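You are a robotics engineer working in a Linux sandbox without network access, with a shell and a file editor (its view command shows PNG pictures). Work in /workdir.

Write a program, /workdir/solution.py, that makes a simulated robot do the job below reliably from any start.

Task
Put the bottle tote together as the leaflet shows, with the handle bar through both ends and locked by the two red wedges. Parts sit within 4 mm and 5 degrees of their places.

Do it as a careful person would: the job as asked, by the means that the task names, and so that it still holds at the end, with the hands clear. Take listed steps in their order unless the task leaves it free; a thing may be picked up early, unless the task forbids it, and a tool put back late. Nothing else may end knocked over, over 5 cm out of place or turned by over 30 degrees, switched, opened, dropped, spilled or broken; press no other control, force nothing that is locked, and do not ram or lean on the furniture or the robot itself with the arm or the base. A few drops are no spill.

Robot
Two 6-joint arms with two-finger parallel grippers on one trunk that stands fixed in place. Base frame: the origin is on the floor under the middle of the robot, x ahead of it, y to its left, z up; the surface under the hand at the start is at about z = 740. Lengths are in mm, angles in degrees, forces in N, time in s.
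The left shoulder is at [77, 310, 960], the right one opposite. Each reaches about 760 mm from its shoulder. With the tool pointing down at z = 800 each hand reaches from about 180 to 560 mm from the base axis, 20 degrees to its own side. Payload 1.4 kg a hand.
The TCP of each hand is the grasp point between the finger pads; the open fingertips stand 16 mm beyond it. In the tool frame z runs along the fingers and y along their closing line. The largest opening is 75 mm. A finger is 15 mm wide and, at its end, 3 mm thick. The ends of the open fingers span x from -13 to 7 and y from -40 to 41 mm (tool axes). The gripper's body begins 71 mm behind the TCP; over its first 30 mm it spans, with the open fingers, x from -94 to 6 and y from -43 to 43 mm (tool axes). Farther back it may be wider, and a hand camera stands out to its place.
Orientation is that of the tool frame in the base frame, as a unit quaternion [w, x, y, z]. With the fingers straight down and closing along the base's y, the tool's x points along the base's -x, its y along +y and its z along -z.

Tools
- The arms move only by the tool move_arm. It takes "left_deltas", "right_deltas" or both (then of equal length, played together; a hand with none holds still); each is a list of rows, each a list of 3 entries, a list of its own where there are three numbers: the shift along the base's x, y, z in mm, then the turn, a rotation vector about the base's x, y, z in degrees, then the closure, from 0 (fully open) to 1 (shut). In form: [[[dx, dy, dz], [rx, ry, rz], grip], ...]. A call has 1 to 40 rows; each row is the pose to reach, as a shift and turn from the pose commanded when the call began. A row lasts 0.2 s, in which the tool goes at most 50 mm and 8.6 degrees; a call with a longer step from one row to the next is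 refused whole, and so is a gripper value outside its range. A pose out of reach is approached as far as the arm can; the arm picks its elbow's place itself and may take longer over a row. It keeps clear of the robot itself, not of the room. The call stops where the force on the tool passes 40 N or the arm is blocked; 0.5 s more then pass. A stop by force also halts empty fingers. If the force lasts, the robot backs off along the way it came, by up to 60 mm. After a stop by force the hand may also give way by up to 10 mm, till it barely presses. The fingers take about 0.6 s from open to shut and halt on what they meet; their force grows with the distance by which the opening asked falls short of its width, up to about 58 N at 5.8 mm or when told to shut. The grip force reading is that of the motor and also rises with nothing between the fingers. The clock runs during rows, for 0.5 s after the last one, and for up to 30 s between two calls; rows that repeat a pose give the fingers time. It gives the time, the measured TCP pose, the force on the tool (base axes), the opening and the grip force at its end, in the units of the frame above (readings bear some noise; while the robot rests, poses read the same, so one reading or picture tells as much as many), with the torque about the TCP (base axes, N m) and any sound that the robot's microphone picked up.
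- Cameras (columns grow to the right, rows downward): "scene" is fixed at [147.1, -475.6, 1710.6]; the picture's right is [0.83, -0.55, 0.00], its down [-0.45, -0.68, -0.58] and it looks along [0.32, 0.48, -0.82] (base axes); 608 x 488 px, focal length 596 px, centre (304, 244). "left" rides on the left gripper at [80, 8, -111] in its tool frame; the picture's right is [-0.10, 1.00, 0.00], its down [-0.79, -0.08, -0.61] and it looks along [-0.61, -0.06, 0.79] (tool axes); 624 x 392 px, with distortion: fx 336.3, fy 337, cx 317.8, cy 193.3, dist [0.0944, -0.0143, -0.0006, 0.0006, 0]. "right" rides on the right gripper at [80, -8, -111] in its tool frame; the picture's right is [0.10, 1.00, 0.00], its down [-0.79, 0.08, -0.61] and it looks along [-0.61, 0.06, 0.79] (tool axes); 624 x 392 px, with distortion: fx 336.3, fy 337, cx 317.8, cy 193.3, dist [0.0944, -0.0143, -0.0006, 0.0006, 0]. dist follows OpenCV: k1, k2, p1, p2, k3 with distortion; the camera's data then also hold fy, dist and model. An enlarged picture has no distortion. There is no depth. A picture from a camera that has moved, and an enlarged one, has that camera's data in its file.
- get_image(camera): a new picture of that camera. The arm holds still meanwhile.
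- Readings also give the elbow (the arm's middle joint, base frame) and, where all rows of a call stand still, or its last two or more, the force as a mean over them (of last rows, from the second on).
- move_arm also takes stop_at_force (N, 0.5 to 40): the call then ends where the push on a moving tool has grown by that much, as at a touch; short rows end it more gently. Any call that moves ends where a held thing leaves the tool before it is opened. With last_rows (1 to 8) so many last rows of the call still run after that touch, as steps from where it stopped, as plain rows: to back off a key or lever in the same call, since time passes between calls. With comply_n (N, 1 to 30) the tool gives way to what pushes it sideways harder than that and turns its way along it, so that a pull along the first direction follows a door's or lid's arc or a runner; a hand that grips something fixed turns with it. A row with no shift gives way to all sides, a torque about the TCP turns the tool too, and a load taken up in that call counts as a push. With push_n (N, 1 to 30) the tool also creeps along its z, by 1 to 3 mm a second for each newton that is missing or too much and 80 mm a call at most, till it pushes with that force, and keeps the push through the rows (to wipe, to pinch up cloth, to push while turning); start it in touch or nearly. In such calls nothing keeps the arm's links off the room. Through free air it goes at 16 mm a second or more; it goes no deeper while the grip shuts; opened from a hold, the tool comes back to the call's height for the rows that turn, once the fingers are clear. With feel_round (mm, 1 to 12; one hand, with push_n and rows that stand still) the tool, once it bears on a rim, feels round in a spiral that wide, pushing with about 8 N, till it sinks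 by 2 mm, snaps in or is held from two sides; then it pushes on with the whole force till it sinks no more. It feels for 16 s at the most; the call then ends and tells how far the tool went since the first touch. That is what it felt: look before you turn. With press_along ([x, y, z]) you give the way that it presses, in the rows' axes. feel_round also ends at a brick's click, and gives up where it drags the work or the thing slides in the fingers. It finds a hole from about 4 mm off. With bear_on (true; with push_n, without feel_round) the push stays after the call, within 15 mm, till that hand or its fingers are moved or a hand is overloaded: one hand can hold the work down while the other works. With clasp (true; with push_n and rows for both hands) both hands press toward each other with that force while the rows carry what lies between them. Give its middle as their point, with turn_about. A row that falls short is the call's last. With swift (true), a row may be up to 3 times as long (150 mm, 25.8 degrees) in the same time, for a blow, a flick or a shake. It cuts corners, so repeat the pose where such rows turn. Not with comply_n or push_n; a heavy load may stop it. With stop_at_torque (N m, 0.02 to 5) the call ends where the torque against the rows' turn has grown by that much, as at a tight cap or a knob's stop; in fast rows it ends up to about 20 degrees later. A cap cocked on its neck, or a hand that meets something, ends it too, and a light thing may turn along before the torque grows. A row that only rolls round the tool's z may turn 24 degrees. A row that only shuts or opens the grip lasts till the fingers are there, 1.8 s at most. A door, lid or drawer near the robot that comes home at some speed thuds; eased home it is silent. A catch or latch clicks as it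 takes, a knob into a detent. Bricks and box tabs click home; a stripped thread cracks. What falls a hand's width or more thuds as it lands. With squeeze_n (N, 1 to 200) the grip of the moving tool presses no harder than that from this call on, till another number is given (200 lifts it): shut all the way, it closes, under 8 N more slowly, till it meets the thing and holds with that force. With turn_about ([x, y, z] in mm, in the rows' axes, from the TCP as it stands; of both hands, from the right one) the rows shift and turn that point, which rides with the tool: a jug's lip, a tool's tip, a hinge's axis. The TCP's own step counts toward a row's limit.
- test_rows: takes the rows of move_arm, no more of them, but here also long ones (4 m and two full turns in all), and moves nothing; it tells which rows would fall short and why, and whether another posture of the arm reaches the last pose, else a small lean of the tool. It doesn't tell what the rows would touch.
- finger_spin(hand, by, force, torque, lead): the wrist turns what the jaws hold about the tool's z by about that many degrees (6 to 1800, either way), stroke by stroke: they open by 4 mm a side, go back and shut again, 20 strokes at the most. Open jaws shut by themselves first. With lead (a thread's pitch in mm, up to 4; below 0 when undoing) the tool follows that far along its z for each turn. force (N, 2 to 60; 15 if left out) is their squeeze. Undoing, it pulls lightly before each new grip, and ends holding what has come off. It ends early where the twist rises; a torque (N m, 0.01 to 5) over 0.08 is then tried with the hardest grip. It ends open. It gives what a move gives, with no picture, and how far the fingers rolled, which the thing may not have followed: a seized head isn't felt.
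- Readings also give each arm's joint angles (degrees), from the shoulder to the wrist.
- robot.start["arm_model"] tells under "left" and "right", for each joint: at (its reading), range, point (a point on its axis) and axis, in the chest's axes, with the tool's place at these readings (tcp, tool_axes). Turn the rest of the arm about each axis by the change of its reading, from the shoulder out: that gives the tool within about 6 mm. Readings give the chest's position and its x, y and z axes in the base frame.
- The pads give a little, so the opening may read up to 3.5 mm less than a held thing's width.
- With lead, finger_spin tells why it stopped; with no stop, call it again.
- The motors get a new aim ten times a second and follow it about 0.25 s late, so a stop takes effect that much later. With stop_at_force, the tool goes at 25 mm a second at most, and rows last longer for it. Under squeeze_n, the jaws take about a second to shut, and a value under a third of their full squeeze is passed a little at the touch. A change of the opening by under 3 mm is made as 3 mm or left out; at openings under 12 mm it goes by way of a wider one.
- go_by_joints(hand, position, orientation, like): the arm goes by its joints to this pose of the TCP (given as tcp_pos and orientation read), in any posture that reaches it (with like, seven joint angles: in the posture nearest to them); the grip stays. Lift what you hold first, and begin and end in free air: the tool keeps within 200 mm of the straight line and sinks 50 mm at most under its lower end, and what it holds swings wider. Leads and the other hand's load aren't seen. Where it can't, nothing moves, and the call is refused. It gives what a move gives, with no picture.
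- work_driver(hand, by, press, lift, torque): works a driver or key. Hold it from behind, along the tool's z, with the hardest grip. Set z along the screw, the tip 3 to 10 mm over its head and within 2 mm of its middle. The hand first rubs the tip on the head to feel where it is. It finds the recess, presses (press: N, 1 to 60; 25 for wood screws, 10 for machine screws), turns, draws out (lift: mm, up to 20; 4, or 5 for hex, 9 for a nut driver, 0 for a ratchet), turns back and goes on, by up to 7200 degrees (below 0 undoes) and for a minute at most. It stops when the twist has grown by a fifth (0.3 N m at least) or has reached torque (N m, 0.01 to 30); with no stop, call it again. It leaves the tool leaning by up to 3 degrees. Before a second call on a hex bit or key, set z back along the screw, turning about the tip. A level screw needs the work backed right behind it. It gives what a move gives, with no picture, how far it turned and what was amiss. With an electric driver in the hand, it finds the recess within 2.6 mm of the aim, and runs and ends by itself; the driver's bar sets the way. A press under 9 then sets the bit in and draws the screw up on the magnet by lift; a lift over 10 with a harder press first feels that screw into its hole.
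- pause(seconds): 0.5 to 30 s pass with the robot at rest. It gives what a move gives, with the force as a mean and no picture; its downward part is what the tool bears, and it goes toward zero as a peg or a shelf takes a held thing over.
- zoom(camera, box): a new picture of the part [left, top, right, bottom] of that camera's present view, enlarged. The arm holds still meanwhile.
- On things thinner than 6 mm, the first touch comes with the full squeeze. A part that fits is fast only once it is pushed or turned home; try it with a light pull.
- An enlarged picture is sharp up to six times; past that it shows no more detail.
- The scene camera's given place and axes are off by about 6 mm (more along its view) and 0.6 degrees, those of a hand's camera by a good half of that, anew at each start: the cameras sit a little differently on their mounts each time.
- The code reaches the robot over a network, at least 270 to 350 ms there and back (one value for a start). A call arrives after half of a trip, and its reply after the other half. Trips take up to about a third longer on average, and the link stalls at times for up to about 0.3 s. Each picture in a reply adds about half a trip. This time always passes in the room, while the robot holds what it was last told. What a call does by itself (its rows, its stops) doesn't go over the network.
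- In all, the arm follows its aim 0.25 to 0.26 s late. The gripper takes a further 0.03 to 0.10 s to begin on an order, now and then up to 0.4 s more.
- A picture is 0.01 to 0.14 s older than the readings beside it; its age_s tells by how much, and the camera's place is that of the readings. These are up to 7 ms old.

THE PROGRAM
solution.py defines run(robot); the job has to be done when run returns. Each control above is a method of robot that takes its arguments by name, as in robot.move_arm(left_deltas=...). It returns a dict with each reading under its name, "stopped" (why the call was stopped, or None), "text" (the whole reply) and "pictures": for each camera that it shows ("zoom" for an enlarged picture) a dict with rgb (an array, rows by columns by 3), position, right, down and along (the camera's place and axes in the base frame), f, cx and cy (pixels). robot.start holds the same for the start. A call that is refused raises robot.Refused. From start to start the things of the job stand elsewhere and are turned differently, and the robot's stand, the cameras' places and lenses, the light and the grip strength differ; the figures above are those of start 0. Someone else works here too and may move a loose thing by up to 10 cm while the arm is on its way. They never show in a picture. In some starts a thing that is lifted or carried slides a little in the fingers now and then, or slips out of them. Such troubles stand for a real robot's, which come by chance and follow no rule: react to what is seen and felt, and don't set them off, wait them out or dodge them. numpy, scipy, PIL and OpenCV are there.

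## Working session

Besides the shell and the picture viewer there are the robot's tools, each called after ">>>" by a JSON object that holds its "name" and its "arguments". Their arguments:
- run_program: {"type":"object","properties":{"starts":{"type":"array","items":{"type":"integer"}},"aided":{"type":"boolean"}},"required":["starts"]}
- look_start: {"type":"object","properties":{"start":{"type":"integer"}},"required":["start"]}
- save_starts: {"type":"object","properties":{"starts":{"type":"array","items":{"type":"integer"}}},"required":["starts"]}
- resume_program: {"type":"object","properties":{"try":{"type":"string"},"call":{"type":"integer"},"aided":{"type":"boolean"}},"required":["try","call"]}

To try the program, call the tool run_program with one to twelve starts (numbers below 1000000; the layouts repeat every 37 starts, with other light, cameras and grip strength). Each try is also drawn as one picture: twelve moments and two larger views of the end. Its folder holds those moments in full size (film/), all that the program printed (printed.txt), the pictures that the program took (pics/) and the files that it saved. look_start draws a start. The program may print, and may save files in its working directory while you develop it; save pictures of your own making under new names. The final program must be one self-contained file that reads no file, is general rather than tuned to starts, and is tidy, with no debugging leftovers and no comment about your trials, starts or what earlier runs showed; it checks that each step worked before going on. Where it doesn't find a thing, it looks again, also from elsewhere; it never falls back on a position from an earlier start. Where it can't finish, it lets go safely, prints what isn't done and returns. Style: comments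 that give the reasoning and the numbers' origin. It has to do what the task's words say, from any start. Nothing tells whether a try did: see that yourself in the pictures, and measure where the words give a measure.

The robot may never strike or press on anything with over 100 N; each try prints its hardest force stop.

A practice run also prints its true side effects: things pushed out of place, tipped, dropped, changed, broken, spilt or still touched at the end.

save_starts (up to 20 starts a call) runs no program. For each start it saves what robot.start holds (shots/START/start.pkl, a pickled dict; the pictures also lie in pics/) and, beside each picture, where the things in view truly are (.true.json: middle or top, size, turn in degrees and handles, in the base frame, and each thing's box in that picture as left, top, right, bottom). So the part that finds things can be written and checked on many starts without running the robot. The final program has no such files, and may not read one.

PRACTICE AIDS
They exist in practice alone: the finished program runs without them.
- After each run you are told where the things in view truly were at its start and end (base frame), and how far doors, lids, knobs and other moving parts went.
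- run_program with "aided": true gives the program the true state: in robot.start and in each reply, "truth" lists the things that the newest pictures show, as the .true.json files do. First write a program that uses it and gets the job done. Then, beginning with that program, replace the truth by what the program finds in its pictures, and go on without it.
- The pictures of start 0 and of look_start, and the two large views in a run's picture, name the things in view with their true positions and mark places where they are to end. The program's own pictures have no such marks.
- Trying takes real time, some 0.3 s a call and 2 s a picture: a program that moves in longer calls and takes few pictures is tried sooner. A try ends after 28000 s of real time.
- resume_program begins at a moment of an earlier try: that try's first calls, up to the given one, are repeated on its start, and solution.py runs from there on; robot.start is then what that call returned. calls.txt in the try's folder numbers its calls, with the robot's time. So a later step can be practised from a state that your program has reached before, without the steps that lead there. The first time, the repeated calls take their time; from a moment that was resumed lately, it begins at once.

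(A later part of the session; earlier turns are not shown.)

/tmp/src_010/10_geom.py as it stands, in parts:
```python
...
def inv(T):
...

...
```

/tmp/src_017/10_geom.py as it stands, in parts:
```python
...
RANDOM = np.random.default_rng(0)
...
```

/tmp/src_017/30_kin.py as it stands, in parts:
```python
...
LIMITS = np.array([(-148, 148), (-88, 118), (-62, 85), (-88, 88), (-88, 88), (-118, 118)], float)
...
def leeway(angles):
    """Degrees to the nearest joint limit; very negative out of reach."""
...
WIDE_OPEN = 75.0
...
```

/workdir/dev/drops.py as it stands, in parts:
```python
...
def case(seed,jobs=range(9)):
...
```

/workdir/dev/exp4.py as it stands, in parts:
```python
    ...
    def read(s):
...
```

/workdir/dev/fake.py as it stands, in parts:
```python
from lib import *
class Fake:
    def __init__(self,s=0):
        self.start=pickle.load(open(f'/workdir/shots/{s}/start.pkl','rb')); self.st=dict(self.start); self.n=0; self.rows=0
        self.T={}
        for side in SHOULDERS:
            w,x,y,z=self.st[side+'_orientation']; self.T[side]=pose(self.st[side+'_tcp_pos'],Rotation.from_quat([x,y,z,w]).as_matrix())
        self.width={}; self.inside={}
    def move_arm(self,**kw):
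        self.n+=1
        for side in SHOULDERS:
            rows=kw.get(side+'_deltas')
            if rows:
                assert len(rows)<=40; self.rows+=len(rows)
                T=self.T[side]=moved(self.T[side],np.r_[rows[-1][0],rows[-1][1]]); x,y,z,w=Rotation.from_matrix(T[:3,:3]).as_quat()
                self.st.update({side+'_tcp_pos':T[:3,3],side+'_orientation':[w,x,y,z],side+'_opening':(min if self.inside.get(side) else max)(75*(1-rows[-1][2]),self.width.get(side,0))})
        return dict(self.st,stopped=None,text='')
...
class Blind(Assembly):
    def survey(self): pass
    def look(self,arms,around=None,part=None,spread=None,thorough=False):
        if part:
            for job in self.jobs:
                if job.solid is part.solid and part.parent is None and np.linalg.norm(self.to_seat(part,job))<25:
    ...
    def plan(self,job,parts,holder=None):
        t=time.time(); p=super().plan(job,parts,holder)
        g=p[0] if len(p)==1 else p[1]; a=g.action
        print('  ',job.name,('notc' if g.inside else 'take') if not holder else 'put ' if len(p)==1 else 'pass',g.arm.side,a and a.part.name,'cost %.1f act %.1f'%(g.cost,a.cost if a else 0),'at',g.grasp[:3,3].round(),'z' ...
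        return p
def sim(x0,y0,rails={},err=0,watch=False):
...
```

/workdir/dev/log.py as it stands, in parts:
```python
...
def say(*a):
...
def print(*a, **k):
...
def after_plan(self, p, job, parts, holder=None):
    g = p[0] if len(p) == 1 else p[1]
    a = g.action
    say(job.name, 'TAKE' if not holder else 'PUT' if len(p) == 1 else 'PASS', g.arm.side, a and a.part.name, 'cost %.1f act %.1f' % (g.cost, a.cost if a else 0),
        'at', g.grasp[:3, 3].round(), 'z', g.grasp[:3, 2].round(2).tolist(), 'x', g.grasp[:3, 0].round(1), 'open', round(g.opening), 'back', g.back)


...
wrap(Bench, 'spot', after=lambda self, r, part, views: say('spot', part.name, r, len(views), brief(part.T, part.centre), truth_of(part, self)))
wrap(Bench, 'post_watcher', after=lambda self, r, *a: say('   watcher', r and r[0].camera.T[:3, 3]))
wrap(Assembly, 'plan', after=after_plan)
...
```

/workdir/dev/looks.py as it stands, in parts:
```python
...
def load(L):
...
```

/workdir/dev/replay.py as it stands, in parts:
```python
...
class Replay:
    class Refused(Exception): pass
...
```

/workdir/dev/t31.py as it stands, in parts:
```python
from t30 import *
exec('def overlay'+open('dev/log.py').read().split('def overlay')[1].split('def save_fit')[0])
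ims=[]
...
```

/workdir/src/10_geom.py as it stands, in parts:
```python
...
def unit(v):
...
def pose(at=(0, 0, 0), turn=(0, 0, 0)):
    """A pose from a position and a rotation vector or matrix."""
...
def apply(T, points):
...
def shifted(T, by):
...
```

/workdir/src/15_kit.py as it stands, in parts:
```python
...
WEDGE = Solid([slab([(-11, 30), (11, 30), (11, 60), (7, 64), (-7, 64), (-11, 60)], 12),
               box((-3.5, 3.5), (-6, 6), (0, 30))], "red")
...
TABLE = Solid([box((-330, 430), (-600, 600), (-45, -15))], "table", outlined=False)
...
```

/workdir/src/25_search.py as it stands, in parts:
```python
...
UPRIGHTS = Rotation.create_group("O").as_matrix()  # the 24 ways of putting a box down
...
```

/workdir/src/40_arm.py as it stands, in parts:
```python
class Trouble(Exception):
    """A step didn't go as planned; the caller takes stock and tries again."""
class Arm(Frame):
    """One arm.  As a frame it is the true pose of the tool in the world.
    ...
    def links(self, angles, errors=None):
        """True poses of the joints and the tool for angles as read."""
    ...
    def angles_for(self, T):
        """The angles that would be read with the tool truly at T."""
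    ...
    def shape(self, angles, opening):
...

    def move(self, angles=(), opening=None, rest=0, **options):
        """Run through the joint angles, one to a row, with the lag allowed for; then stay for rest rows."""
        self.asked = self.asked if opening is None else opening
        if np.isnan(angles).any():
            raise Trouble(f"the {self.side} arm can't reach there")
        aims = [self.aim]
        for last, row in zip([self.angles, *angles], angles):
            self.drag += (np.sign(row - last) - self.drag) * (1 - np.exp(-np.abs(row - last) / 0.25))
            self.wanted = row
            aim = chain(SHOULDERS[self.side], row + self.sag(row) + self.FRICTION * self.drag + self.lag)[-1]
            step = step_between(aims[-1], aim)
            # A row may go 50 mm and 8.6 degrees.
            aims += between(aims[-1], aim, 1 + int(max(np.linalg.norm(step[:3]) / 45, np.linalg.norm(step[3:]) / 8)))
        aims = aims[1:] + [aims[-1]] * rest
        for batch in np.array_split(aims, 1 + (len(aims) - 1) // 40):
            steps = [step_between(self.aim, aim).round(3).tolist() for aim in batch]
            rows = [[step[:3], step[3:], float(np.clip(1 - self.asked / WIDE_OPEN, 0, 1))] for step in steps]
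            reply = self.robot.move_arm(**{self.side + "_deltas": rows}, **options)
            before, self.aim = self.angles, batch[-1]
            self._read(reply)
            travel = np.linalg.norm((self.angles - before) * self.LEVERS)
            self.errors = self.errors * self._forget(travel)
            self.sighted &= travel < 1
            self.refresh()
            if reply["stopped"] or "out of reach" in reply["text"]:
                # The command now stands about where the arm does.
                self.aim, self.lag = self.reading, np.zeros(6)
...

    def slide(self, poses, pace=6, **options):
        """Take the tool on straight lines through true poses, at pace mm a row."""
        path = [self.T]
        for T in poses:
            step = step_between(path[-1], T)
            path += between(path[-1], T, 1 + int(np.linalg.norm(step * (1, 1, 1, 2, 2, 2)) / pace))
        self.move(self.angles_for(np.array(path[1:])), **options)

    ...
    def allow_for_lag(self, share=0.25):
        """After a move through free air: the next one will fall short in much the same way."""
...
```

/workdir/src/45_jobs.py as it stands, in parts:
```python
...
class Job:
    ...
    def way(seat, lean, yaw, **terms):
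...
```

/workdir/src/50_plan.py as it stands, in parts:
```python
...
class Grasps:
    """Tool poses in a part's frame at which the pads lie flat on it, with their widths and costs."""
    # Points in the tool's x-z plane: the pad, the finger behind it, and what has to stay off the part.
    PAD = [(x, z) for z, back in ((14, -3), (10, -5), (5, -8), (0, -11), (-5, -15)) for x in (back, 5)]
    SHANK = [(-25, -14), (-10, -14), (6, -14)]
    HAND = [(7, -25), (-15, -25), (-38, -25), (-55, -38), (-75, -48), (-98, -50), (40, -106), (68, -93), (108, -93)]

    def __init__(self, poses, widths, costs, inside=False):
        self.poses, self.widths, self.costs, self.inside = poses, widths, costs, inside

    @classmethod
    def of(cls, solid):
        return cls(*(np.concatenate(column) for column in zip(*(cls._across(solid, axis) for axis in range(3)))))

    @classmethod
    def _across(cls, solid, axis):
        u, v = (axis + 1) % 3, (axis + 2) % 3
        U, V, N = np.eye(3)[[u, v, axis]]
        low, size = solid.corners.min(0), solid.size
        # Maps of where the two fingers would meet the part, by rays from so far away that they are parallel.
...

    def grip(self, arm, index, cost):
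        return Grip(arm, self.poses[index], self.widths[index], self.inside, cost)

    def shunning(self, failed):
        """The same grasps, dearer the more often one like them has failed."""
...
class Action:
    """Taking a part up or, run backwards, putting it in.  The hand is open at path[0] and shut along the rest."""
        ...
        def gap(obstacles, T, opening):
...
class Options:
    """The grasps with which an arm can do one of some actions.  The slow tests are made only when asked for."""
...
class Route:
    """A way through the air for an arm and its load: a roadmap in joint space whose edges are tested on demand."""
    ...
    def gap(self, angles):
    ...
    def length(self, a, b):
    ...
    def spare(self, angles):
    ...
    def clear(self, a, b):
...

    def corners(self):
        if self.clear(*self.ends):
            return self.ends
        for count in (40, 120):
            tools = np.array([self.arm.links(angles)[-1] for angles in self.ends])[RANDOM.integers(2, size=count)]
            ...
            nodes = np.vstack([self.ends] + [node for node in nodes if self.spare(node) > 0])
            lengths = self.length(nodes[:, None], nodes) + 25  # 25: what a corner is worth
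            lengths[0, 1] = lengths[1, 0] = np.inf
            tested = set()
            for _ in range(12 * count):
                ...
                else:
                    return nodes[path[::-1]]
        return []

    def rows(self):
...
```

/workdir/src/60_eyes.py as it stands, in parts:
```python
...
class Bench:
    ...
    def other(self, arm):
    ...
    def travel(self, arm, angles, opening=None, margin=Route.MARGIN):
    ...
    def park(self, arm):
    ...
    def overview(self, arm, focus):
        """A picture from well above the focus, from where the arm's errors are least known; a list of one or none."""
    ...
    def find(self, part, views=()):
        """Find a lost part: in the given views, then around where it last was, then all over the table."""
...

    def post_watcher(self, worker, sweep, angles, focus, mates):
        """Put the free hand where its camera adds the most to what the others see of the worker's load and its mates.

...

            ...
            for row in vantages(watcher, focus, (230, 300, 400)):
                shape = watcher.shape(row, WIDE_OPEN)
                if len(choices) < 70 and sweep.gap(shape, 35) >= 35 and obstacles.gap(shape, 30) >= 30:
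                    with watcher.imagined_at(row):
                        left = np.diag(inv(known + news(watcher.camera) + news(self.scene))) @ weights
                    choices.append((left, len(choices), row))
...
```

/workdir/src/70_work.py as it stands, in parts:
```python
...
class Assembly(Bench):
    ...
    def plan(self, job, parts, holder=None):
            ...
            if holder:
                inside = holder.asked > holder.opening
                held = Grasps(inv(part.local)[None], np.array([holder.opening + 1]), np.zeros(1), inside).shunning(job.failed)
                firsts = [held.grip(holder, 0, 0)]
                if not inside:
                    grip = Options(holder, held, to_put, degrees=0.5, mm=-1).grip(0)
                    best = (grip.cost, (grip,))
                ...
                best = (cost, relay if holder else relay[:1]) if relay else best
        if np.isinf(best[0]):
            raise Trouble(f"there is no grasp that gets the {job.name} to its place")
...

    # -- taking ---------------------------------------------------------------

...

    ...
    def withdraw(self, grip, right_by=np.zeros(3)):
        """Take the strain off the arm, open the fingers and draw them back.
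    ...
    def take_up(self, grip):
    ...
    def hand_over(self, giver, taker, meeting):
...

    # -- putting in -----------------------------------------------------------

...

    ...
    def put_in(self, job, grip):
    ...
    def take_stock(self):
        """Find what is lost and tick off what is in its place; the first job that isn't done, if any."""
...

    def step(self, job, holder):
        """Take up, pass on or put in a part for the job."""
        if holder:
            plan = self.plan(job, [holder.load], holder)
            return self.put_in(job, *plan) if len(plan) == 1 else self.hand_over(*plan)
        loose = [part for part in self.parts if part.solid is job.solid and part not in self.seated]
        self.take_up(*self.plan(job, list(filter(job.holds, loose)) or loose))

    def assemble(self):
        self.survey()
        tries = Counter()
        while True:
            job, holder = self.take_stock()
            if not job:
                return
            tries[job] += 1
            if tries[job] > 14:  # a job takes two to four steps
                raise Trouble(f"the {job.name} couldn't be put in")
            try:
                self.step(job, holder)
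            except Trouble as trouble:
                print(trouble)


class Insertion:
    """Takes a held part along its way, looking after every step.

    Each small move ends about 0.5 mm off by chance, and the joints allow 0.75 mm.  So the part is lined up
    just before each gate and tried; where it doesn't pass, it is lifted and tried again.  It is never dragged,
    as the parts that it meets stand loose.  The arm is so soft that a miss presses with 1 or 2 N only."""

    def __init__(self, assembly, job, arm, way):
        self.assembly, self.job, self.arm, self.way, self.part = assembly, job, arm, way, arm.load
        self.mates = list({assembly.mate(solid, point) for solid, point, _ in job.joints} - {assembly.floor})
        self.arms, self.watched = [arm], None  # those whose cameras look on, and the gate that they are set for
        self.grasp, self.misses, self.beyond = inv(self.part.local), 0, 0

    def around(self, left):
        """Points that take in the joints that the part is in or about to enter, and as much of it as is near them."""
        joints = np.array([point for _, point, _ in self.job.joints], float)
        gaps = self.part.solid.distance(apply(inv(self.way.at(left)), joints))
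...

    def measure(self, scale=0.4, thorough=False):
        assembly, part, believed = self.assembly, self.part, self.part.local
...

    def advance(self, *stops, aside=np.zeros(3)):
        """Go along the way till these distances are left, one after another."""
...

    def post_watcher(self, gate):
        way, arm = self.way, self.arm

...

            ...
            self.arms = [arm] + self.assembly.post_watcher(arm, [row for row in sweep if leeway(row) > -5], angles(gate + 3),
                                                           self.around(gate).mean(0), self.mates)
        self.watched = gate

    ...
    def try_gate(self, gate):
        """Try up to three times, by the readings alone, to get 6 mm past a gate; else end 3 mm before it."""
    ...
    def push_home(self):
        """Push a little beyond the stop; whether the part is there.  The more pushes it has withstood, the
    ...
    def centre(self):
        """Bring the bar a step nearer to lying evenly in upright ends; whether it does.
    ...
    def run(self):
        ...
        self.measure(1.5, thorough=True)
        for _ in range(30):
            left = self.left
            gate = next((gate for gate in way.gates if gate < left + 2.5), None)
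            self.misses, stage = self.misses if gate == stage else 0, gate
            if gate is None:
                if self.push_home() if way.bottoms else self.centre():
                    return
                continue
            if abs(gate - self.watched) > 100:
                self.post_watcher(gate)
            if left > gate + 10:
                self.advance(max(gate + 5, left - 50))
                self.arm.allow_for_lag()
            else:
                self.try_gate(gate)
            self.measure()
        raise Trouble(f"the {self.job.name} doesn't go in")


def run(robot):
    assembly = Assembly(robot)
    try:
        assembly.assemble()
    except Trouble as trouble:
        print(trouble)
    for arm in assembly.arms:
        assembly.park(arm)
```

```bash
cd /workdir && python3 - <<'E'
p='src/70_work.py'; s=open(p).read()

# laying down, failure memory, last look
old=s[s.index('    def step(self, job, holder):'):s.index('class Insertion:')]
s=s.replace(old,'''    def step(self, job, holder):
        """Take up, pass on or put in a part for the job."""
        loose = [part for part in self.parts if part.solid is job.solid and part not in self.seated]
        parts = [holder.load] if holder else list(filter(job.holds, loose)) or loose
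        plan = self.plan(job, parts, holder)
        if not plan:
            print(f"there is no grasp that gets the {job.name} to its place")
            return self.lay_down(holder) if holder else self.drag(parts)
        try:
            if not holder:
                self.take_up(*plan)
            elif len(plan) == 1:
                self.put_in(job, *plan)
            else:
                self.hand_over(*plan)
        except Trouble:
            if not any(part.lost for part in parts):
                job.failed.append(plan[:2][-1].grasp)
            raise

    def inspect(self):
        """Look the finished tote over from both sides."""
        for arm in self.arms:
            self.park(self.other(arm))
            self.overview(arm, 100 * Z)

    def assemble(self):
        self.survey()
        tries, inspected = Counter(), False
        while True:
            job, holder = self.take_stock()
            if not job and inspected:
                return
            tries[job] += 1
            if tries[job] > 16:  # a job takes two to four steps
                raise Trouble(f"the {job.name} couldn't be put in")
            try:
                inspected = not job
                self.step(job, holder) if job else self.inspect()
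            except Trouble as trouble:
                print(trouble)


''')
old=s[s.index('        if np.isinf(best[0]):'):s.index('    # -- taking ---')]
s=s.replace(old,'''        return best[1] if np.isfinite(best[0]) else None

''')
s=s.replace('''                inside = holder.asked > holder.opening
                held = Grasps(inv(part.local)[None], np.array([holder.opening + 1]), np.zeros(1), inside).shunning(job.failed)
                firsts = [held.grip(holder, 0, 0)]
                if not inside:
''','''                held = Grasps.held_by(holder).shunning(job.failed)
                firsts = [held.grip(holder, 0, 0)]
                if not held.inside:
''')
s=s.replace('''    # -- putting in ---''','''    def lay_down(self, arm):
        """Put the load on the bare table in front of the board, as flat as the grasp allows."""
        part, obstacles, actions = arm.load, self.obstacles(arm.load), []
        for upright, yaw, y in product(UPRIGHTS, (0, 45), (-240, -80, 80, 240)):
            T = pose(turn=yaw * Z) @ pose(turn=upright) @ pose(-part.solid.centre)
            height = -apply(T, part.solid.corners)[:, 2].min()
            T = shifted(T, (-195, y, TABLE.corners[:, 2].max() + height + 1))
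            if obstacles.gap([(part.solid, T)], 1) > 0:
                actions.append(Action(part, [T, shifted(T, 30 * Z)], (obstacles, obstacles), (16,), height / 5))
        grip = Options(arm, Grasps.held_by(arm), actions).grip(0)
        if not grip.action:
            raise Trouble(f"there is no place to lay the {part.name} down")
        self.park(self.other(arm))
        self.travel(arm, arm.angles_for(grip.action.path[1] @ grip.grasp))
        arm.slide([grip.action.path[0] @ grip.grasp], rest=1)
        part.lost = True
        self.withdraw(grip)

    def drag(self, parts):
        for part in parts:
            part.lost = True

    # -- putting in ---''')
s=s.replace('''    def post_watcher(self, gate):''','''    def post_watcher(self, gate, elsewhere=False):''')
s=s.replace("self.around(gate).mean(0), self.mates)","self.around(gate).mean(0), self.mates, elsewhere)")
old=s[s.index('        for _ in range(30):\n            left = self.left'):s.index('def run(robot):')]
s=s.replace(old,'''        for _ in range(30):
            left, missed = self.left, self.misses
            gate = next((gate for gate in way.gates if gate < left + 2.5), None)
            self.misses, stage = self.misses if gate == stage else 0, gate
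            if self.misses > 15:
                break
            if gate is None:
                if self.push_home() if way.bottoms else self.centre():
                    return
                continue
            if abs(gate - self.watched) > 100:
                self.post_watcher(gate)
            if left > gate + 10:
                self.advance(max(gate + 5, left - 50))
                self.arm.allow_for_lag()
            else:
                self.try_gate(gate)
            # Six misses in a row are hardly chance: look from somewhere else.
            suspect = self.misses // 6 > missed // 6
            if suspect:
                self.post_watcher(gate, elsewhere=True)
            self.measure(1.5 if suspect else 0.4, thorough=suspect)
        raise Trouble(f"the {self.job.name} doesn't go in")


''')
old=s[s.index('def run(robot):'):]
s=s.replace(old,'''def run(robot):
    assembly = Assembly(robot)
    try:
        assembly.assemble()
    except Trouble as trouble:
        print(f"Not finished: {trouble}.  Still to go in:", ", ".join(job.name for job in assembly.jobs if not job.part))
    for arm in sorted(assembly.arms, key=lambda arm: not arm.load):
        try:
            if arm.load:
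                assembly.lay_down(arm)
            assembly.park(arm)
        except Trouble as trouble:
            print(trouble)
''')
s=s.replace("    def measure(self, scale=0.4, thorough=False):","    def measure(self, scale=0.4, thorough=False):")
open(p,'w').write(s)

p='src/50_plan.py'; s=open(p).read()
s=s.replace('''    def grip(self, arm, index, cost):''','''    @classmethod
    def held_by(cls, arm):
        return cls(inv(arm.load.local)[None], np.array([arm.opening + 1]), np.zeros(1), arm.asked > arm.opening)

    def grip(self, arm, index, cost):''')
# routes that keep the load away from above the tote
s=s.replace('''    def corners(self):
        if self.clear(*self.ends):
            return self.ends
''','''    def exposure(self, nodes):
        """For each two nodes, the share of the way between them on which a load would fall into the tote."""
        if not self.arm.load:
            return np.zeros((len(nodes), len(nodes)))
        spots = np.array([apply(self.arm.links(node)[-1] @ self.arm.load.local, self.arm.load.pivot)[:2] for node in nodes])
        shares = np.linspace(0.05, 0.95, 10)[:, None, None, None]
        return (np.abs(shares * spots + (1 - shares) * spots[:, None]) < (105, 100)).all(-1).mean(0)

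    def corners(self):
        direct = self.clear(*self.ends)
        if direct and self.exposure(self.ends)[0, 1] * self.length(*self.ends) < 150:
            return self.ends
''')
s=s.replace('''            lengths = self.length(nodes[:, None], nodes) + 25  # 25: what a corner is worth
            lengths[0, 1] = lengths[1, 0] = np.inf
''','''            lengths = self.length(nodes[:, None], nodes) * (1 + 3 * self.exposure(nodes)) + 25  # 25: what a corner is worth
''')
s=s.replace('''                    return nodes[path[::-1]]
        return []
''','''                    return nodes[path[::-1]]
        return self.ends if direct else []
''')
open(p,'w').write(s)

p='src/60_eyes.py'; s=open(p).read()
s=s.replace("def post_watcher(self, worker, sweep, angles, focus, mates):","def post_watcher(self, worker, sweep, angles, focus, mates, elsewhere):")
s=s.replace('''                shape = watcher.shape(row, WIDE_OPEN)
                if len(choices) < 70 and sweep''','''                shape = watcher.shape(row, WIDE_OPEN)
                if elsewhere and np.linalg.norm(shape[2][1][:3, 3] - watcher.T[:3, 3]) < 110:
                    continue
                if len(choices) < 70 and sweep''')
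open(p,'w').write(s)

p='src/40_arm.py'; s=open(p).read()
s=s.replace('''            reply = self.robot.move_arm(**{self.side + "_deltas": rows}, **options)
''','''            try:
                reply = self.robot.move_arm(**{self.side + "_deltas": rows})
            except self.robot.Refused as refusal:
                raise Trouble(f"a move of the {self.side} arm was refused: {refusal}") from refusal
''')
s=s.replace("def move(self, angles=(), opening=None, rest=0, **options):","def move(self, angles=(), opening=None, rest=0):")
s=s.replace("def slide(self, poses, pace=6, **options):","def slide(self, poses, pace=6, rest=1):").replace("self.move(self.angles_for(np.array(path[1:])), **options)","self.move(self.angles_for(np.array(path[1:])), rest=rest)")
open(p,'w').write(s)
p='src/70_work.py'; s=open(p).read()
import re
s=re.sub(r"(\.slide\(.*), rest=1\)",r"\1)",s)
open(p,'w').write(s)
p='dev/fake.py'; s=open(p).read()
s=s.replace("class Fake:\n","class Fake:\n    class Refused(Exception): pass\n")
s=s.replace("    def survey(self): pass\n","    def survey(self): pass\n    def inspect(self): pass\n    def find(self,part,views=()): part.lost=False\n")
s=s.replace("        g=p[0] if len(p)==1 else p[1]; a=g.action\n        print(","        if not p: return p\n        g=p[0] if len(p)==1 else p[1]; a=g.action\n        print(")
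open(p,'w').write(s)
p='dev/log.py'; s=open(p).read()
s=s.replace("    g = p[0] if len(p) == 1 else p[1]\n","    if not p:\n        return\n    g = p[0] if len(p) == 1 else p[1]\n")
s=s.replace("'cost %.1f act %.1f' % (g.cost, a.cost if a else 0),","'cost %.1f act %.1f' % (g.cost, a.cost if a else 0), 'NOTCH' * g.inside,")
s=s.replace("after=lambda self, r, *a: say('   watcher'","after=lambda self, r, *a, **k: say('   watcher'")
open(p,'w').write(s)
E
cat > dev/t36.py <<'E'
from drops import *
# routes of the loads, and laying down
import types
for seed in (4,7,3,2,0):
    a,part,job,stand=case(seed)
    orig=Route.rows
    def rows(self):
        r=orig(self)
        if self.arm.load and len(r):
            c=np.array([apply(self.arm.links(x)[-1]@self.arm.load.local,self.arm.load.pivot) for x in r]); print('     route',len(r),c[::max(1,len(r)//6)].round().astype(int).tolist())
        return r
    Route.rows=rows
    job,holder=a.take_stock(); a.step(job,holder); job,holder=a.take_stock(); t=time.time(); a.lay_down(holder); print('laid',part.name,part.centre,part.T[2,:3],round(time.time()-t))
    a.assemble(); Route.rows=orig
E
OMP_NUM_THREADS=1 python3 dev/t36.py | cut -c1-170
```

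```text
   rail take right rail 2 cost 4.8 act 0.0 at [-108.  -12.   20.] z [-0.17  0.98  0.  ] x [ 1.   0.2 -0. ] open 62 t 7.6
     route 20 [[-77, -46, 86], [-96, -44, 90], [-125, -43, 96], [-170, -42, 104], [-197, -53, 100], [-188, -145, 53], [-194, -235, 22]]
laid rail 2 [-195. -240.   -9.] [ 0. -1.  0.] 0
   rail take right rail 2 cost 6.1 act 0.0 at [ 61. -12.  20.] z [0. 1. 0.] x [-1.  0.  0.] open 51 t 4.6
   rail pass left rail 2 cost 4.0 act 0.0 at [15.  0. 37.] z [ 0.64  0.   -0.77] x [-0.8  0.  -0.6] open 26 t 3.2
     route 12 [[-187, -235, 24], [-159, -218, 58], [-139, -205, 91], [-119, -190, 141], [-102, -177, 211], [-95, -170, 280]]
   rail put  left rail 2 cost 3.9 act 0.0 at [15. -0. 37.] z [ 0.64 -0.   -0.77] x [-0.8  0.  -0.6] open 27 t 1.4
     route 39 [[-91, -170, 291], [-44, -168, 334], [57, -154, 324], [127, -126, 307], [178, -84, 266], [135, -40, 183], [82, -7, 143]]
   wedge take left wedge 2 cost 3.0 act 0.0 at [-14.   0.   7.] z [1. 0. 0.] x [ 0.  0. -1.] open 34 t 1.6
     route 29 [[-91, 222, 54], [-85, 224, 133], [-89, 207, 159], [-100, 148, 159], [-116, 103, 159], [-138, 54, 154], [-158, -27, 83], [-195, -80, 27]]
laid wedge 2 [-195.  -80.   -3.] [-1.  0.  0.] 0
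   wedge take left wedge 2 cost 2.1 act 0.0 at [-14.   0.  57.] z [1. 0. 0.] x [ 0.  0. -1.] open 34 t 0.5
   wedge put  left wedge 2 cost 2.2 act 0.0 at [-14.  -0.  57.] z [1. 0. 0.] x [ 0.  0. -1.] open 29 t 0.4
     route 22 [[-191, -85, 26], [-163, -119, 60], [-127, -160, 130], [-98, -169, 163], [-35, -156, 227], [-9, -131, 271], [0, -111, 288], [0, -111, 246]]
   short divider take left short divider cost 3.8 act 0.0 at [-17.  -8.  34.] z [0.64 0.77 0.  ] x [-0.8  0.6  0. ] open 75 t 0.9
     route 28 [[70, 179, 49], [98, 188, 139], [109, 206, 264], [44, 193, 189], [-64, 173, 128], [-124, 157, 112], [-163, 108, 91]]
laid short divider [-195.    80.    47.5] [-1.  0.  0.] 0
   short divider take right short divider cost 2.2 act 0.0 at [-40.   0.  49.] z [ 0.94  0.   -0.34] x [-0.3  0.  -0.9] open 30 t 0.8
   short divider put  right short divider cost 2.3 act 0.0 at [-40.  -0.  49.] z [ 0.94  0.   -0.34] x [-0.3 -0.  -0.9] open 25 t 0.3
     route 29 [[-192, 78, 76], [-170, 53, 111], [-160, 25, 146], [-155, 8, 171], [-148, 1, 201], [-137, -1, 216], [-67, 8, 176], [0, 0, 140]]
   long divider notc right long divider cost 9.3 act 0.0 at [  0. -15.  55.] z [ 0.    0.94 -0.34] x [0.  0.3 0.9] open 0 t 4.7
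     route 34 [[-55, -198, 175], [-70, -202, 181], [-88, -210, 192], [-122, -173, 180], [-186, -113, 154], [-189, -93, 100], [-191, -83, 46]]
laid long divider [-195.  -80.  -10.] [-0. -1. -0.] 1
   long divider notc right long divider cost 8.7 act 0.0 at [  0. -14.  54.] z [0. 1. 0.] x [0. 0. 1.] open 0 t 3.9
   long divider pass left long divider cost 4.6 act 0.5 at [52.  0. 81.] z [ 0.  0. -1.] x [ 1. -0.  0.] open 24 t 3.6
     route 24 [[-195, -76, 41], [-192, -49, 49], [-188, -18, 68], [-180, 19, 114], [-177, 41, 196], [-205, 24, 176]]
   long divider put  left long divider cost 4.2 act 0.5 at [52.  0. 81.] z [ 0. -0. -1.] x [1. 0. 0.] open 25 t 1.6
     route 17 [[-242, -11, 164], [-230, -14, 161], [-211, -17, 155], [-187, -17, 149], [-162, -15, 143], [-142, -12, 139], [-128, -8, 136], [-116, -4, 133], [-106, 0, 132
   end take left far end cost 2.2 act 0.0 at [-20.   0. 106.] z [ 0.98  0.   -0.17] x [-0.2  0.  -1. ] open 34 t 0.6
     route 21 [[81, 202, 153], [62, 175, 189], [22, 139, 241], [-33, 113, 287], [-51, 102, 268], [-109, 81, 182], [-166, 78, 124]]
laid far end [-195.   80.   71.] [-1. -0.  0.] 0
   end take left far end cost 1.9 act 0.0 at [-30.   0.  97.] z [ 0.94  0.   -0.34] x [-0.3  0.  -0.9] open 34 t 0.6
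   end put  left far end cost 2.1 act 0.0 at [-30.  -0.  97.] z [ 0.94  0.   -0.34] x [-0.3  0.  -0.9] open 29 t 0.3
     route 26 [[-196, 78, 104], [-189, 61, 128], [-157, -5, 163], [-141, -94, 230], [-125, -124, 246], [-48, -112, 168], [-11, -98, 140]]
```

```bash
cd /workdir && python3 - <<'E'
p='src/50_plan.py'; s=open(p).read()
old=s[s.index('    def exposure(self, nodes):'):s.index('    def rows(self):')]
s=s.replace(old,'''    def costs(self, nodes):
        """For each two nodes, the length of the way between them.  A load is best carried low, within the arms'
        reach and not over the tote, so other ways count for more."""
        lengths = self.length(nodes[:, None], nodes)
        if self.arm.load:
            spots = np.array([apply(self.arm.links(node)[-1] @ self.arm.load.local, self.arm.load.pivot) for node in nodes])
            shares = np.linspace(0.05, 0.95, 10)[:, None, None, None]
            spots = shares * spots + (1 - shares) * spots[:, None]
            over_tote = (np.abs(spots[..., :2]) < (105, 100)).all(-1)
            astray = (np.abs(spots[..., :2] - self.arm.stand[:2, 3] - (440, 0)) > (170, 520)).any(-1)
            lengths *= (1 + spots[..., 2] / 250 + 4 * over_tote + 5 * astray).mean(0)
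        return lengths + 25  # 25: what a corner is worth

    def corners(self):
        if self.clear(*self.ends):
            return self.eased(np.linspace(*self.ends, 4)) if self.arm.load else self.ends
        for count in (40, 120):
            tools = np.array([self.arm.links(angles)[-1] for angles in self.ends])[RANDOM.integers(2, size=count)]
            # Ways out of the two ends, mostly upwards or backwards, and places anywhere between them.
            out = unit(RANDOM.random((count, 1)) * Z - RANDOM.random((count, 1)) ** 2 * tools[:, :3, 2]
                       + RANDOM.normal(size=(count, 3)) * RANDOM.random((count, 1)) ** 2)
            tools[:, :3, 3] += out * RANDOM.uniform(20, 220, (count, 1))
            nodes = np.nan_to_num(self.arm.angles_for(tools), nan=-62)
            middles = (self.ends[0] + RANDOM.random((count, 1)) * (self.ends[1] - self.ends[0])
                       + RANDOM.normal(size=(count, 6)) * (12, 14, 12, 20, 15, 20) - (0, 14, 0, 0, 0, 0))
            nodes = np.clip(np.vstack([nodes, middles]), LIMITS[:, 0] + 2, LIMITS[:, 1] - 2)
            nodes = np.vstack([self.ends] + [node for node in nodes if self.spare(node) > 0])
            costs, tested = self.costs(nodes), set()
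            for _ in range(12 * count):
                total, previous = dijkstra(costs, indices=0, return_predecessors=True)
                if np.isinf(total[1]):
                    break
                path = [1]
                while path[-1]:
                    path.append(previous[path[-1]])
                for edge in map(frozenset, zip(path, path[1:])):
                    i, j = edge
                    if edge not in tested and not self.clear(nodes[i], nodes[j]):
                        costs[i, j] = costs[j, i] = np.inf
                        break
                    tested.add(edge)
                else:
                    return self.eased(nodes[path[::-1]])
        return []

    def eased(self, corners):
        """Move the corners about, wherever that makes the way clearly cheaper."""
        for _ in range(150 if self.arm.load else 20):
            k = RANDOM.integers(1, max(len(corners) - 1, 2))
            if len(corners) > 2:
                before, old, after = corners[k - 1:k + 2]
                new = old + RANDOM.random() ** 2 * (before + RANDOM.random() * (after - before) - old)
                new = new + RANDOM.normal(size=6) * RANDOM.uniform(10, 70) / Arm.LEVERS
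                costs = self.costs(np.array([before, after, old, new]))[:2, 2:].sum(0)
                if costs[1] < costs[0] - 25 and leeway(new) > 2 and self.spare(new) > 0 and self.clear(before, new) and self.clear(after, new):
                    corners[k] = new
        return corners

''')
s=s.replace('''        for _ in range(150 if self.arm.load else 20):
            k = RANDOM.integers(1, max(len(corners) - 1, 2))
            if len(corners) > 2:
                before, old, after = corners[k - 1:k + 2]
                new = old + RANDOM.random() ** 2 * (before + RANDOM.random() * (after - before) - old)
                new = new + RANDOM.normal(size=6) * RANDOM.uniform(10, 70) / Arm.LEVERS
                costs = self.costs(np.array([before, after, old, new]))[:2, 2:].sum(0)
                if costs[1] < costs[0] - 25 and leeway(new) > 2 and self.spare(new) > 0 and self.clear(before, new) and self.clear(after, new):
                    corners[k] = new
''','''        for k in list(range(1, len(corners) - 1)) * (70 if self.arm.load else 10):
            before, old, after = corners[k - 1:k + 2]
            new = old + RANDOM.random() ** 2 * (before + RANDOM.random() * (after - before) - old)
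            new += RANDOM.normal(size=6) * RANDOM.uniform(10, 70) / Arm.LEVERS
            was, would_be = self.costs(np.array([before, after, old, new]))[:2, 2:].sum(0)
            if would_be < was - 25 and leeway(new) > 2 and self.spare(new) > 0 and self.clear(before, new) and self.clear(after, new):
                corners[k] = new
''')
open(p,'w').write(s)
E
cat > dev/t36.py <<'E'
from fake import *
orig=Route.rows
def rows(self):
    t=time.time(); r=orig(self)
    if self.arm.load and len(r):
        c=np.array([apply(self.arm.links(x)[-1]@self.arm.load.local,self.arm.load.pivot) for x in r]); print('     route',len(r),round(time.time()-t,1),c[::max(1,len(r)//6)].round().astype(int).tolist())
    return r
Route.rows=rows
sim(int(sys.argv[1]),int(sys.argv[2]))
E
OMP_NUM_THREADS=1 python3 dev/t36.py 525 50 | cut -c1-170 | sed 's/ cost.*//'
```

```text
525 50
   end take left near end
   end put  left near end
     route 29 0.4 [[-4, 318, 148], [45, 282, 334], [65, 260, 350], [89, 227, 311], [94, 189, 273], [80, 144, 241], [61, 36, 196], [0, -94, 136]]
   end take left far end
   end put  left far end
     route 16 0.2 [[-10, 252, 135], [5, 237, 159], [15, 224, 179], [31, 217, 235], [36, 206, 253], [32, 174, 219], [21, 136, 180], [1, 95, 137]]
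   long divider take right long divider
   long divider put  right long divider
     route 31 0.3 [[28, -277, 79], [-4, -243, 146], [-51, -219, 221], [-84, -146, 212], [-142, -62, 196], [-120, -21, 151], [-114, 0, 129]]
   short divider take left short divider
   short divider put  left short divider
     route 22 0.4 [[-18, 188, 79], [18, 173, 150], [41, 155, 241], [44, 144, 311], [41, 96, 278], [31, 50, 245], [22, 27, 207], [0, 0, 140]]
   rail take right rail 1
   rail put  right rail 1
     route 22 0.2 [[-76, -283, 64], [-45, -281, 84], [7, -263, 112], [60, -231, 163], [68, -202, 162], [78, -126, 153], [76, -54, 145], [68, 0, 138]]
   rail take right rail 2
   rail put  right rail 2
     route 25 0.3 [[-29, -277, 60], [-71, -250, 104], [-91, -220, 124], [-117, -137, 138], [-123, -85, 146], [-129, -24, 153], [-68, 0, 138]]
   handle bar take right bar
   handle bar pass left bar
     route 40 0.5 [[163, -280, 62], [98, -278, 218], [64, -196, 241], [9, -127, 259], [-107, -52, 275], [-170, -23, 268], [-144, 50, 229]]
   handle bar put  left bar
     route 39 0.5 [[-143, 71, 227], [-117, 69, 246], [-47, 42, 254], [19, 57, 267], [48, 133, 270], [14, 227, 249], [-2, 250, 192]]
   wedge take left wedge 1
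   wedge put  left wedge 1
     route 46 0.3 [[-69, 385, 88], [-81, 375, 154], [-118, 352, 221], [-38, 198, 249], [-25, 58, 258], [-66, -99, 257], [-31, -131, 247]]
   wedge take left wedge 2
   wedge put  left wedge 2
     route 16 0.1 [[3, 378, 89], [12, 348, 106], [21, 297, 135], [20, 241, 168], [10, 186, 202], [-5, 146, 229], [-15, 127, 242], [-6, 117, 245]]
calls 148 rows 1469 time 38
```

```bash
cd /workdir && python3 - <<'E'
p='src/50_plan.py'; s=open(p).read()
old=s[s.index('            shares = np.linspace(0.05, 0.95, 10)'):s.index('        return lengths + 25')]
s=s.replace(old,'''            # Between nodes the load swings round the shoulder: as complex numbers, the logarithms change evenly.
            shoulder, trunk = self.arm.links(nodes[0])[0][:2, 3] @ (1, 1j), self.arm.stand[:2, 3] @ (1, 1j)
            logs, shares = np.log(spots[:, :2] @ (1, 1j) - shoulder), np.linspace(0.03, 0.97, 16)[:, None, None]
            flat = shoulder + np.exp(shares * logs + (1 - shares) * logs[:, None])
            over_tote = np.clip(125 - np.maximum(abs(flat.real), abs(flat.imag) + 10), 0, 40) / 40
            astray = np.clip(abs((flat - trunk).real - 440) - 150, 0, 60) / 60
            lengths *= 1 + (spots[:, 2] + spots[:, 2:]) / 500 + (5 * over_tote + 5 * astray).mean(0)
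''')
s=s.replace("(70 if self.arm.load else 10)","(120 if self.arm.load else 10)")
open(p,'w').write(s)
E
OMP_NUM_THREADS=1 python3 dev/t36.py 525 50 | cut -c1-170 | grep route;OMP_NUM_THREADS=1 python3 dev/t36.py 475 0 | cut -c1-170 | grep route
```

```text
     route 33 0.5 [[-11, 322, 133], [21, 338, 174], [37, 348, 225], [38, 315, 276], [23, 271, 324], [50, 166, 273], [25, -40, 167]]
     route 13 0.1 [[-4, 251, 143], [33, 229, 205], [47, 210, 232], [41, 178, 206], [32, 150, 182], [14, 114, 152], [0, 94, 135]]
     route 37 0.4 [[28, -277, 76], [4, -249, 110], [-44, -228, 124], [-101, -219, 133], [-144, -212, 141], [-215, -135, 117], [-114, 0, 129]]
     route 22 0.4 [[-25, 192, 72], [-27, 204, 94], [-35, 221, 131], [11, 185, 188], [59, 131, 282], [66, 103, 299], [47, 54, 230], [0, 0, 140]]
     route 25 0.3 [[-75, -281, 63], [-43, -281, 112], [42, -255, 158], [59, -198, 150], [71, -127, 143], [73, -54, 139], [68, 0, 138]]
     route 24 0.4 [[-29, -277, 61], [-84, -252, 136], [-93, -215, 151], [-113, -149, 169], [-176, -42, 201], [-124, -19, 168]]
     route 41 0.6 [[158, -279, 52], [70, -271, 64], [-53, -269, 88], [-100, -211, 110], [-171, -136, 135], [-176, -91, 142], [-138, 4, 175]]
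     route 45 0.4 [[-145, 71, 225], [-143, 87, 235], [-44, 76, 253], [26, 103, 258], [60, 151, 246], [53, 227, 205], [10, 247, 174]]
     route 39 0.4 [[-66, 381, 85], [-34, 346, 85], [-3, 282, 93], [38, 281, 144], [55, 261, 245], [66, 113, 245], [16, -78, 246]]
     route 16 0.2 [[5, 378, 90], [24, 347, 114], [48, 290, 155], [61, 227, 199], [61, 166, 242], [54, 155, 245], [26, 130, 245], [5, 114, 246]]
     route 31 0.4 [[-13, 254, 130], [-2, 241, 148], [6, 222, 177], [8, 204, 202], [31, 153, 198], [40, 79, 181], [0, -94, 136]]
     route 16 0.3 [[-9, 315, 135], [14, 295, 159], [47, 253, 203], [69, 205, 250], [66, 194, 244], [50, 162, 210], [29, 129, 175], [0, 94, 136]]
     route 29 0.3 [[25, -280, 78], [-10, -280, 110], [-48, -266, 139], [-100, -225, 170], [-112, -158, 176], [-166, -42, 195], [-139, -23, 166], [-106, 0, 132]]
     route 23 0.4 [[-25, 190, 73], [-30, 189, 100], [-30, 186, 138], [13, 166, 223], [39, 149, 339], [42, 124, 322], [35, 62, 242], [6, 7, 152]]
     route 24 0.2 [[-17, -279, 58], [38, -265, 85], [99, -237, 128], [134, -209, 165], [116, -112, 153], [87, -35, 143]]
     route 23 0.3 [[-89, -272, 57], [-125, -244, 68], [-134, -219, 79], [-128, -171, 97], [-132, -124, 114], [-150, -65, 137], [-156, -25, 148], [-83, -4, 138]]
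     route 13 0.1 [[159, -279, 54], [133, -278, 64], [93, -275, 81], [50, -272, 100], [37, -268, 113], [14, -254, 148], [0, -245, 172]]
     route 42 0.6 [[5, 383, 89], [67, 335, 160], [100, 249, 254], [128, 72, 264], [110, -68, 268], [52, -121, 252]]
     route 19 0.5 [[-65, 382, 88], [-38, 359, 109], [1, 312, 145], [27, 253, 184], [39, 187, 224], [31, 140, 246], [0, 111, 246]]
```

```bash
cd /workdir && python3 - <<'E'
p='src/50_plan.py'; s=open(p).read()
old=s[s.index('        if self.clear(*self.ends):\n            return self.eased'):s.index('            costs, tested = self.costs(nodes), set()')]
s=s.replace(old,'''        if not self.arm.load and self.clear(*self.ends):
            return self.ends
        for count in (40, 120):
            nodes = np.vstack([self.ends] + [node for node in self.waypoints(count) if self.spare(node) > 0])
''')
s=s.replace('''    def corners(self):''','''    def waypoints(self, count):
        """Ways out of the two ends, mostly upwards or backwards; and places between them, higher up or nearer by."""
        def middles():
            return self.ends[0] + RANDOM.random((count, 1)) * (self.ends[1] - self.ends[0])

        exits = np.array([self.arm.links(angles)[-1] for angles in self.ends])[RANDOM.integers(2, size=count)]
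        out = unit(RANDOM.random((count, 1)) * Z - RANDOM.random((count, 1)) ** 2 * exits[:, :3, 2]
                   + RANDOM.normal(size=(count, 3)) * RANDOM.random((count, 1)) ** 2)
        exits[:, :3, 3] += out * RANDOM.uniform(20, 220, (count, 1))
        nearer = np.array([shifted(self.arm.links(angles)[-1], RANDOM.uniform((-280, 0, -30), (0, 0, 90))) for angles in middles()])
        higher = middles() + RANDOM.normal(size=(count, 6)) * (12, 14, 12, 20, 15, 20) - (0, 14, 0, 0, 0, 0)
        nodes = np.vstack([self.arm.angles_for(exits), self.arm.angles_for(nearer), higher])
        return np.clip(np.nan_to_num(nodes, nan=-62), LIMITS[:, 0] + 2, LIMITS[:, 1] - 2)

    def corners(self):''')
s=s.replace("(120 if self.arm.load else 10)","(80 if self.arm.load else 10)")
s=s.replace("        for count in (40, 120):","        for count in (50, 120):")
open(p,'w').write(s)
E
OMP_NUM_THREADS=1 python3 dev/t36.py 525 50 | cut -c1-170 | grep route;OMP_NUM_THREADS=1 python3 dev/t36.py 475 0 | cut -c1-170 | grep "route\|calls"
```

```text
     route 46 1.0 [[-8, 319, 143], [21, 283, 370], [-15, 192, 270], [-136, 123, 148], [-122, 24, 167], [-155, -119, 180], [-53, -113, 148]]
     route 16 0.3 [[-10, 251, 132], [6, 237, 145], [27, 211, 166], [39, 189, 183], [48, 169, 198], [47, 150, 198], [32, 129, 175], [8, 102, 145]]
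     route 40 0.6 [[27, -280, 76], [-4, -285, 104], [-45, -293, 128], [-108, -243, 125], [-168, -202, 115], [-140, -114, 98], [-134, -26, 103]]
     route 22 0.5 [[-18, 188, 78], [19, 175, 141], [41, 159, 207], [50, 138, 299], [56, 98, 282], [57, 58, 265], [44, 37, 225], [0, 0, 140]]
     route 23 0.2 [[-70, -278, 63], [-26, -268, 101], [36, -241, 187], [49, -223, 207], [61, -164, 183], [69, -101, 162], [70, -48, 148], [68, -1, 138]]
     route 30 0.4 [[-36, -275, 59], [-128, -233, 105], [-121, -185, 112], [-124, -121, 122], [-155, -27, 137], [-104, -9, 136]]
     route 45 0.6 [[158, -279, 52], [62, -268, 59], [-61, -266, 75], [-216, -272, 101], [-193, -183, 124], [-151, -104, 144], [-137, 52, 212]]
     route 44 0.4 [[-151, 74, 231], [-106, 43, 240], [-39, 26, 234], [32, 43, 229], [78, 103, 220], [61, 222, 192], [2, 246, 172]]
     route 46 0.5 [[-68, 377, 85], [-58, 280, 88], [-85, 176, 92], [-167, 122, 56], [-200, 74, 64], [-119, -106, 174], [-57, -158, 245]]
     route 16 0.2 [[3, 377, 90], [11, 346, 110], [17, 291, 146], [13, 235, 184], [-2, 181, 222], [-16, 150, 246], [-9, 134, 246], [-1, 113, 246]]
     route 42 0.4 [[-8, 254, 140], [-14, 204, 192], [-61, 152, 179], [-140, 98, 158], [-155, -103, 180], [-86, -139, 164]]
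     route 16 0.2 [[-12, 315, 132], [-3, 296, 144], [10, 265, 162], [20, 224, 185], [24, 201, 199], [24, 178, 201], [19, 149, 179], [3, 102, 142]]
     route 28 0.4 [[26, -280, 79], [-2, -280, 124], [-33, -272, 163], [-89, -187, 171], [-127, -143, 175], [-145, -90, 153], [-154, -43, 134]]
     route 24 0.4 [[-15, 186, 79], [51, 157, 166], [82, 141, 231], [96, 134, 307], [94, 121, 349], [52, 39, 222]]
     route 27 0.2 [[-18, -281, 57], [28, -286, 76], [70, -283, 101], [97, -236, 130], [111, -178, 161], [109, -123, 176], [79, -22, 144]]
     route 26 0.2 [[-84, -276, 56], [-105, -254, 64], [-132, -231, 78], [-169, -204, 102], [-166, -144, 117], [-171, -33, 152], [-86, -5, 139]]
     route 16 0.1 [[157, -279, 51], [131, -275, 52], [93, -271, 56], [53, -267, 64], [14, -264, 74], [-25, -262, 88], [-13, -255, 121], [0, -245, 169]]
     route 38 0.3 [[5, 380, 92], [56, 299, 211], [96, 221, 259], [138, 88, 289], [134, -69, 310], [93, -144, 288], [4, -113, 246]]
     route 21 0.2 [[-65, 381, 88], [-36, 353, 111], [2, 296, 149], [25, 227, 190], [30, 154, 230], [26, 120, 249], [7, 113, 246]]
calls 138 rows 1367 time 37
```

```bash
cd /workdir && python3 - <<'E'
p='src/50_plan.py'; s=open(p).read()
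s=s.replace('''            over_tote = np.clip(125 - np.maximum(abs(flat.real), abs(flat.imag) + 10), 0, 40) / 40
''','''            over_tote = np.clip(125 - np.maximum(-flat.real, abs(flat.imag) + 10), 0, 40) / 40 * (self.arm.load.solid is WEDGE)
''')
s=s.replace('''        """For each two nodes, the length of the way between them.  A load is best carried low, within the arms'
        reach and not over the tote, so other ways count for more."""''','''        """For each two nodes, the length of the way between them.  A load is best carried low and well within the
        arms' reach, and a wedge not over the tote, out of which no finger could fetch it: other ways count for more."""''')
s=s.replace("(5 * over_tote + 5 * astray)","(8 * over_tote + 5 * astray)")
open(p,'w').write(s)
E
OMP_NUM_THREADS=1 python3 dev/t36.py 475 100 | cut -c1-170 | grep "route" | tail -2;OMP_NUM_THREADS=1 python3 dev/t36.py 475 0 | cut -c1-170 | grep "route\|calls"; dev/build.sh dev/log.py; rm -rf dev/src_018; cp -r src dev/src_018
```

```text
     route 46 0.5 [[1, 378, 86], [-13, 269, 100], [-91, 153, 113], [-138, 117, 118], [-146, 1, 153], [-131, -114, 225], [-36, -133, 254]]
     route 18 0.2 [[-66, 381, 89], [-37, 351, 119], [-6, 295, 169], [8, 230, 224], [9, 199, 232], [3, 126, 243]]
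     route 24 0.4 [[-4, 255, 139], [57, 243, 208], [68, 189, 200], [72, 131, 190], [58, 33, 169], [23, -56, 147]]
     route 19 0.2 [[-13, 314, 132], [-2, 278, 152], [5, 217, 185], [9, 191, 185], [11, 144, 184], [9, 102, 175], [0, 94, 136]]
     route 28 0.5 [[25, -275, 78], [-13, -242, 114], [-76, -209, 157], [-129, -194, 184], [-149, -175, 192], [-116, -100, 166], [-107, -46, 148]]
     route 26 0.7 [[-23, 187, 75], [-15, 160, 130], [-24, 135, 202], [-42, 125, 254], [-48, 74, 254], [-24, 46, 216], [0, 1, 142]]
     route 23 0.3 [[-17, -280, 60], [27, -274, 93], [83, -255, 157], [103, -234, 187], [107, -165, 174], [98, -88, 158], [88, -50, 149], [73, -9, 140]]
     route 27 0.8 [[-87, -273, 56], [-121, -245, 63], [-121, -212, 92], [-129, -171, 126], [-125, -127, 147], [-92, -69, 143], [-74, -22, 139]]
     route 13 0.1 [[157, -280, 53], [127, -278, 59], [82, -275, 71], [35, -272, 87], [24, -268, 100], [10, -254, 144], [0, -245, 172]]
     route 48 0.6 [[0, 379, 85], [-16, 298, 91], [-83, 212, 116], [-119, 108, 133], [-166, 4, 162], [-101, -142, 248]]
     route 21 0.3 [[-66, 381, 88], [-45, 352, 110], [-21, 296, 148], [-12, 233, 191], [-18, 171, 233], [-13, 154, 238], [-3, 122, 244]]
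calls 137 rows 1362 time 60
```

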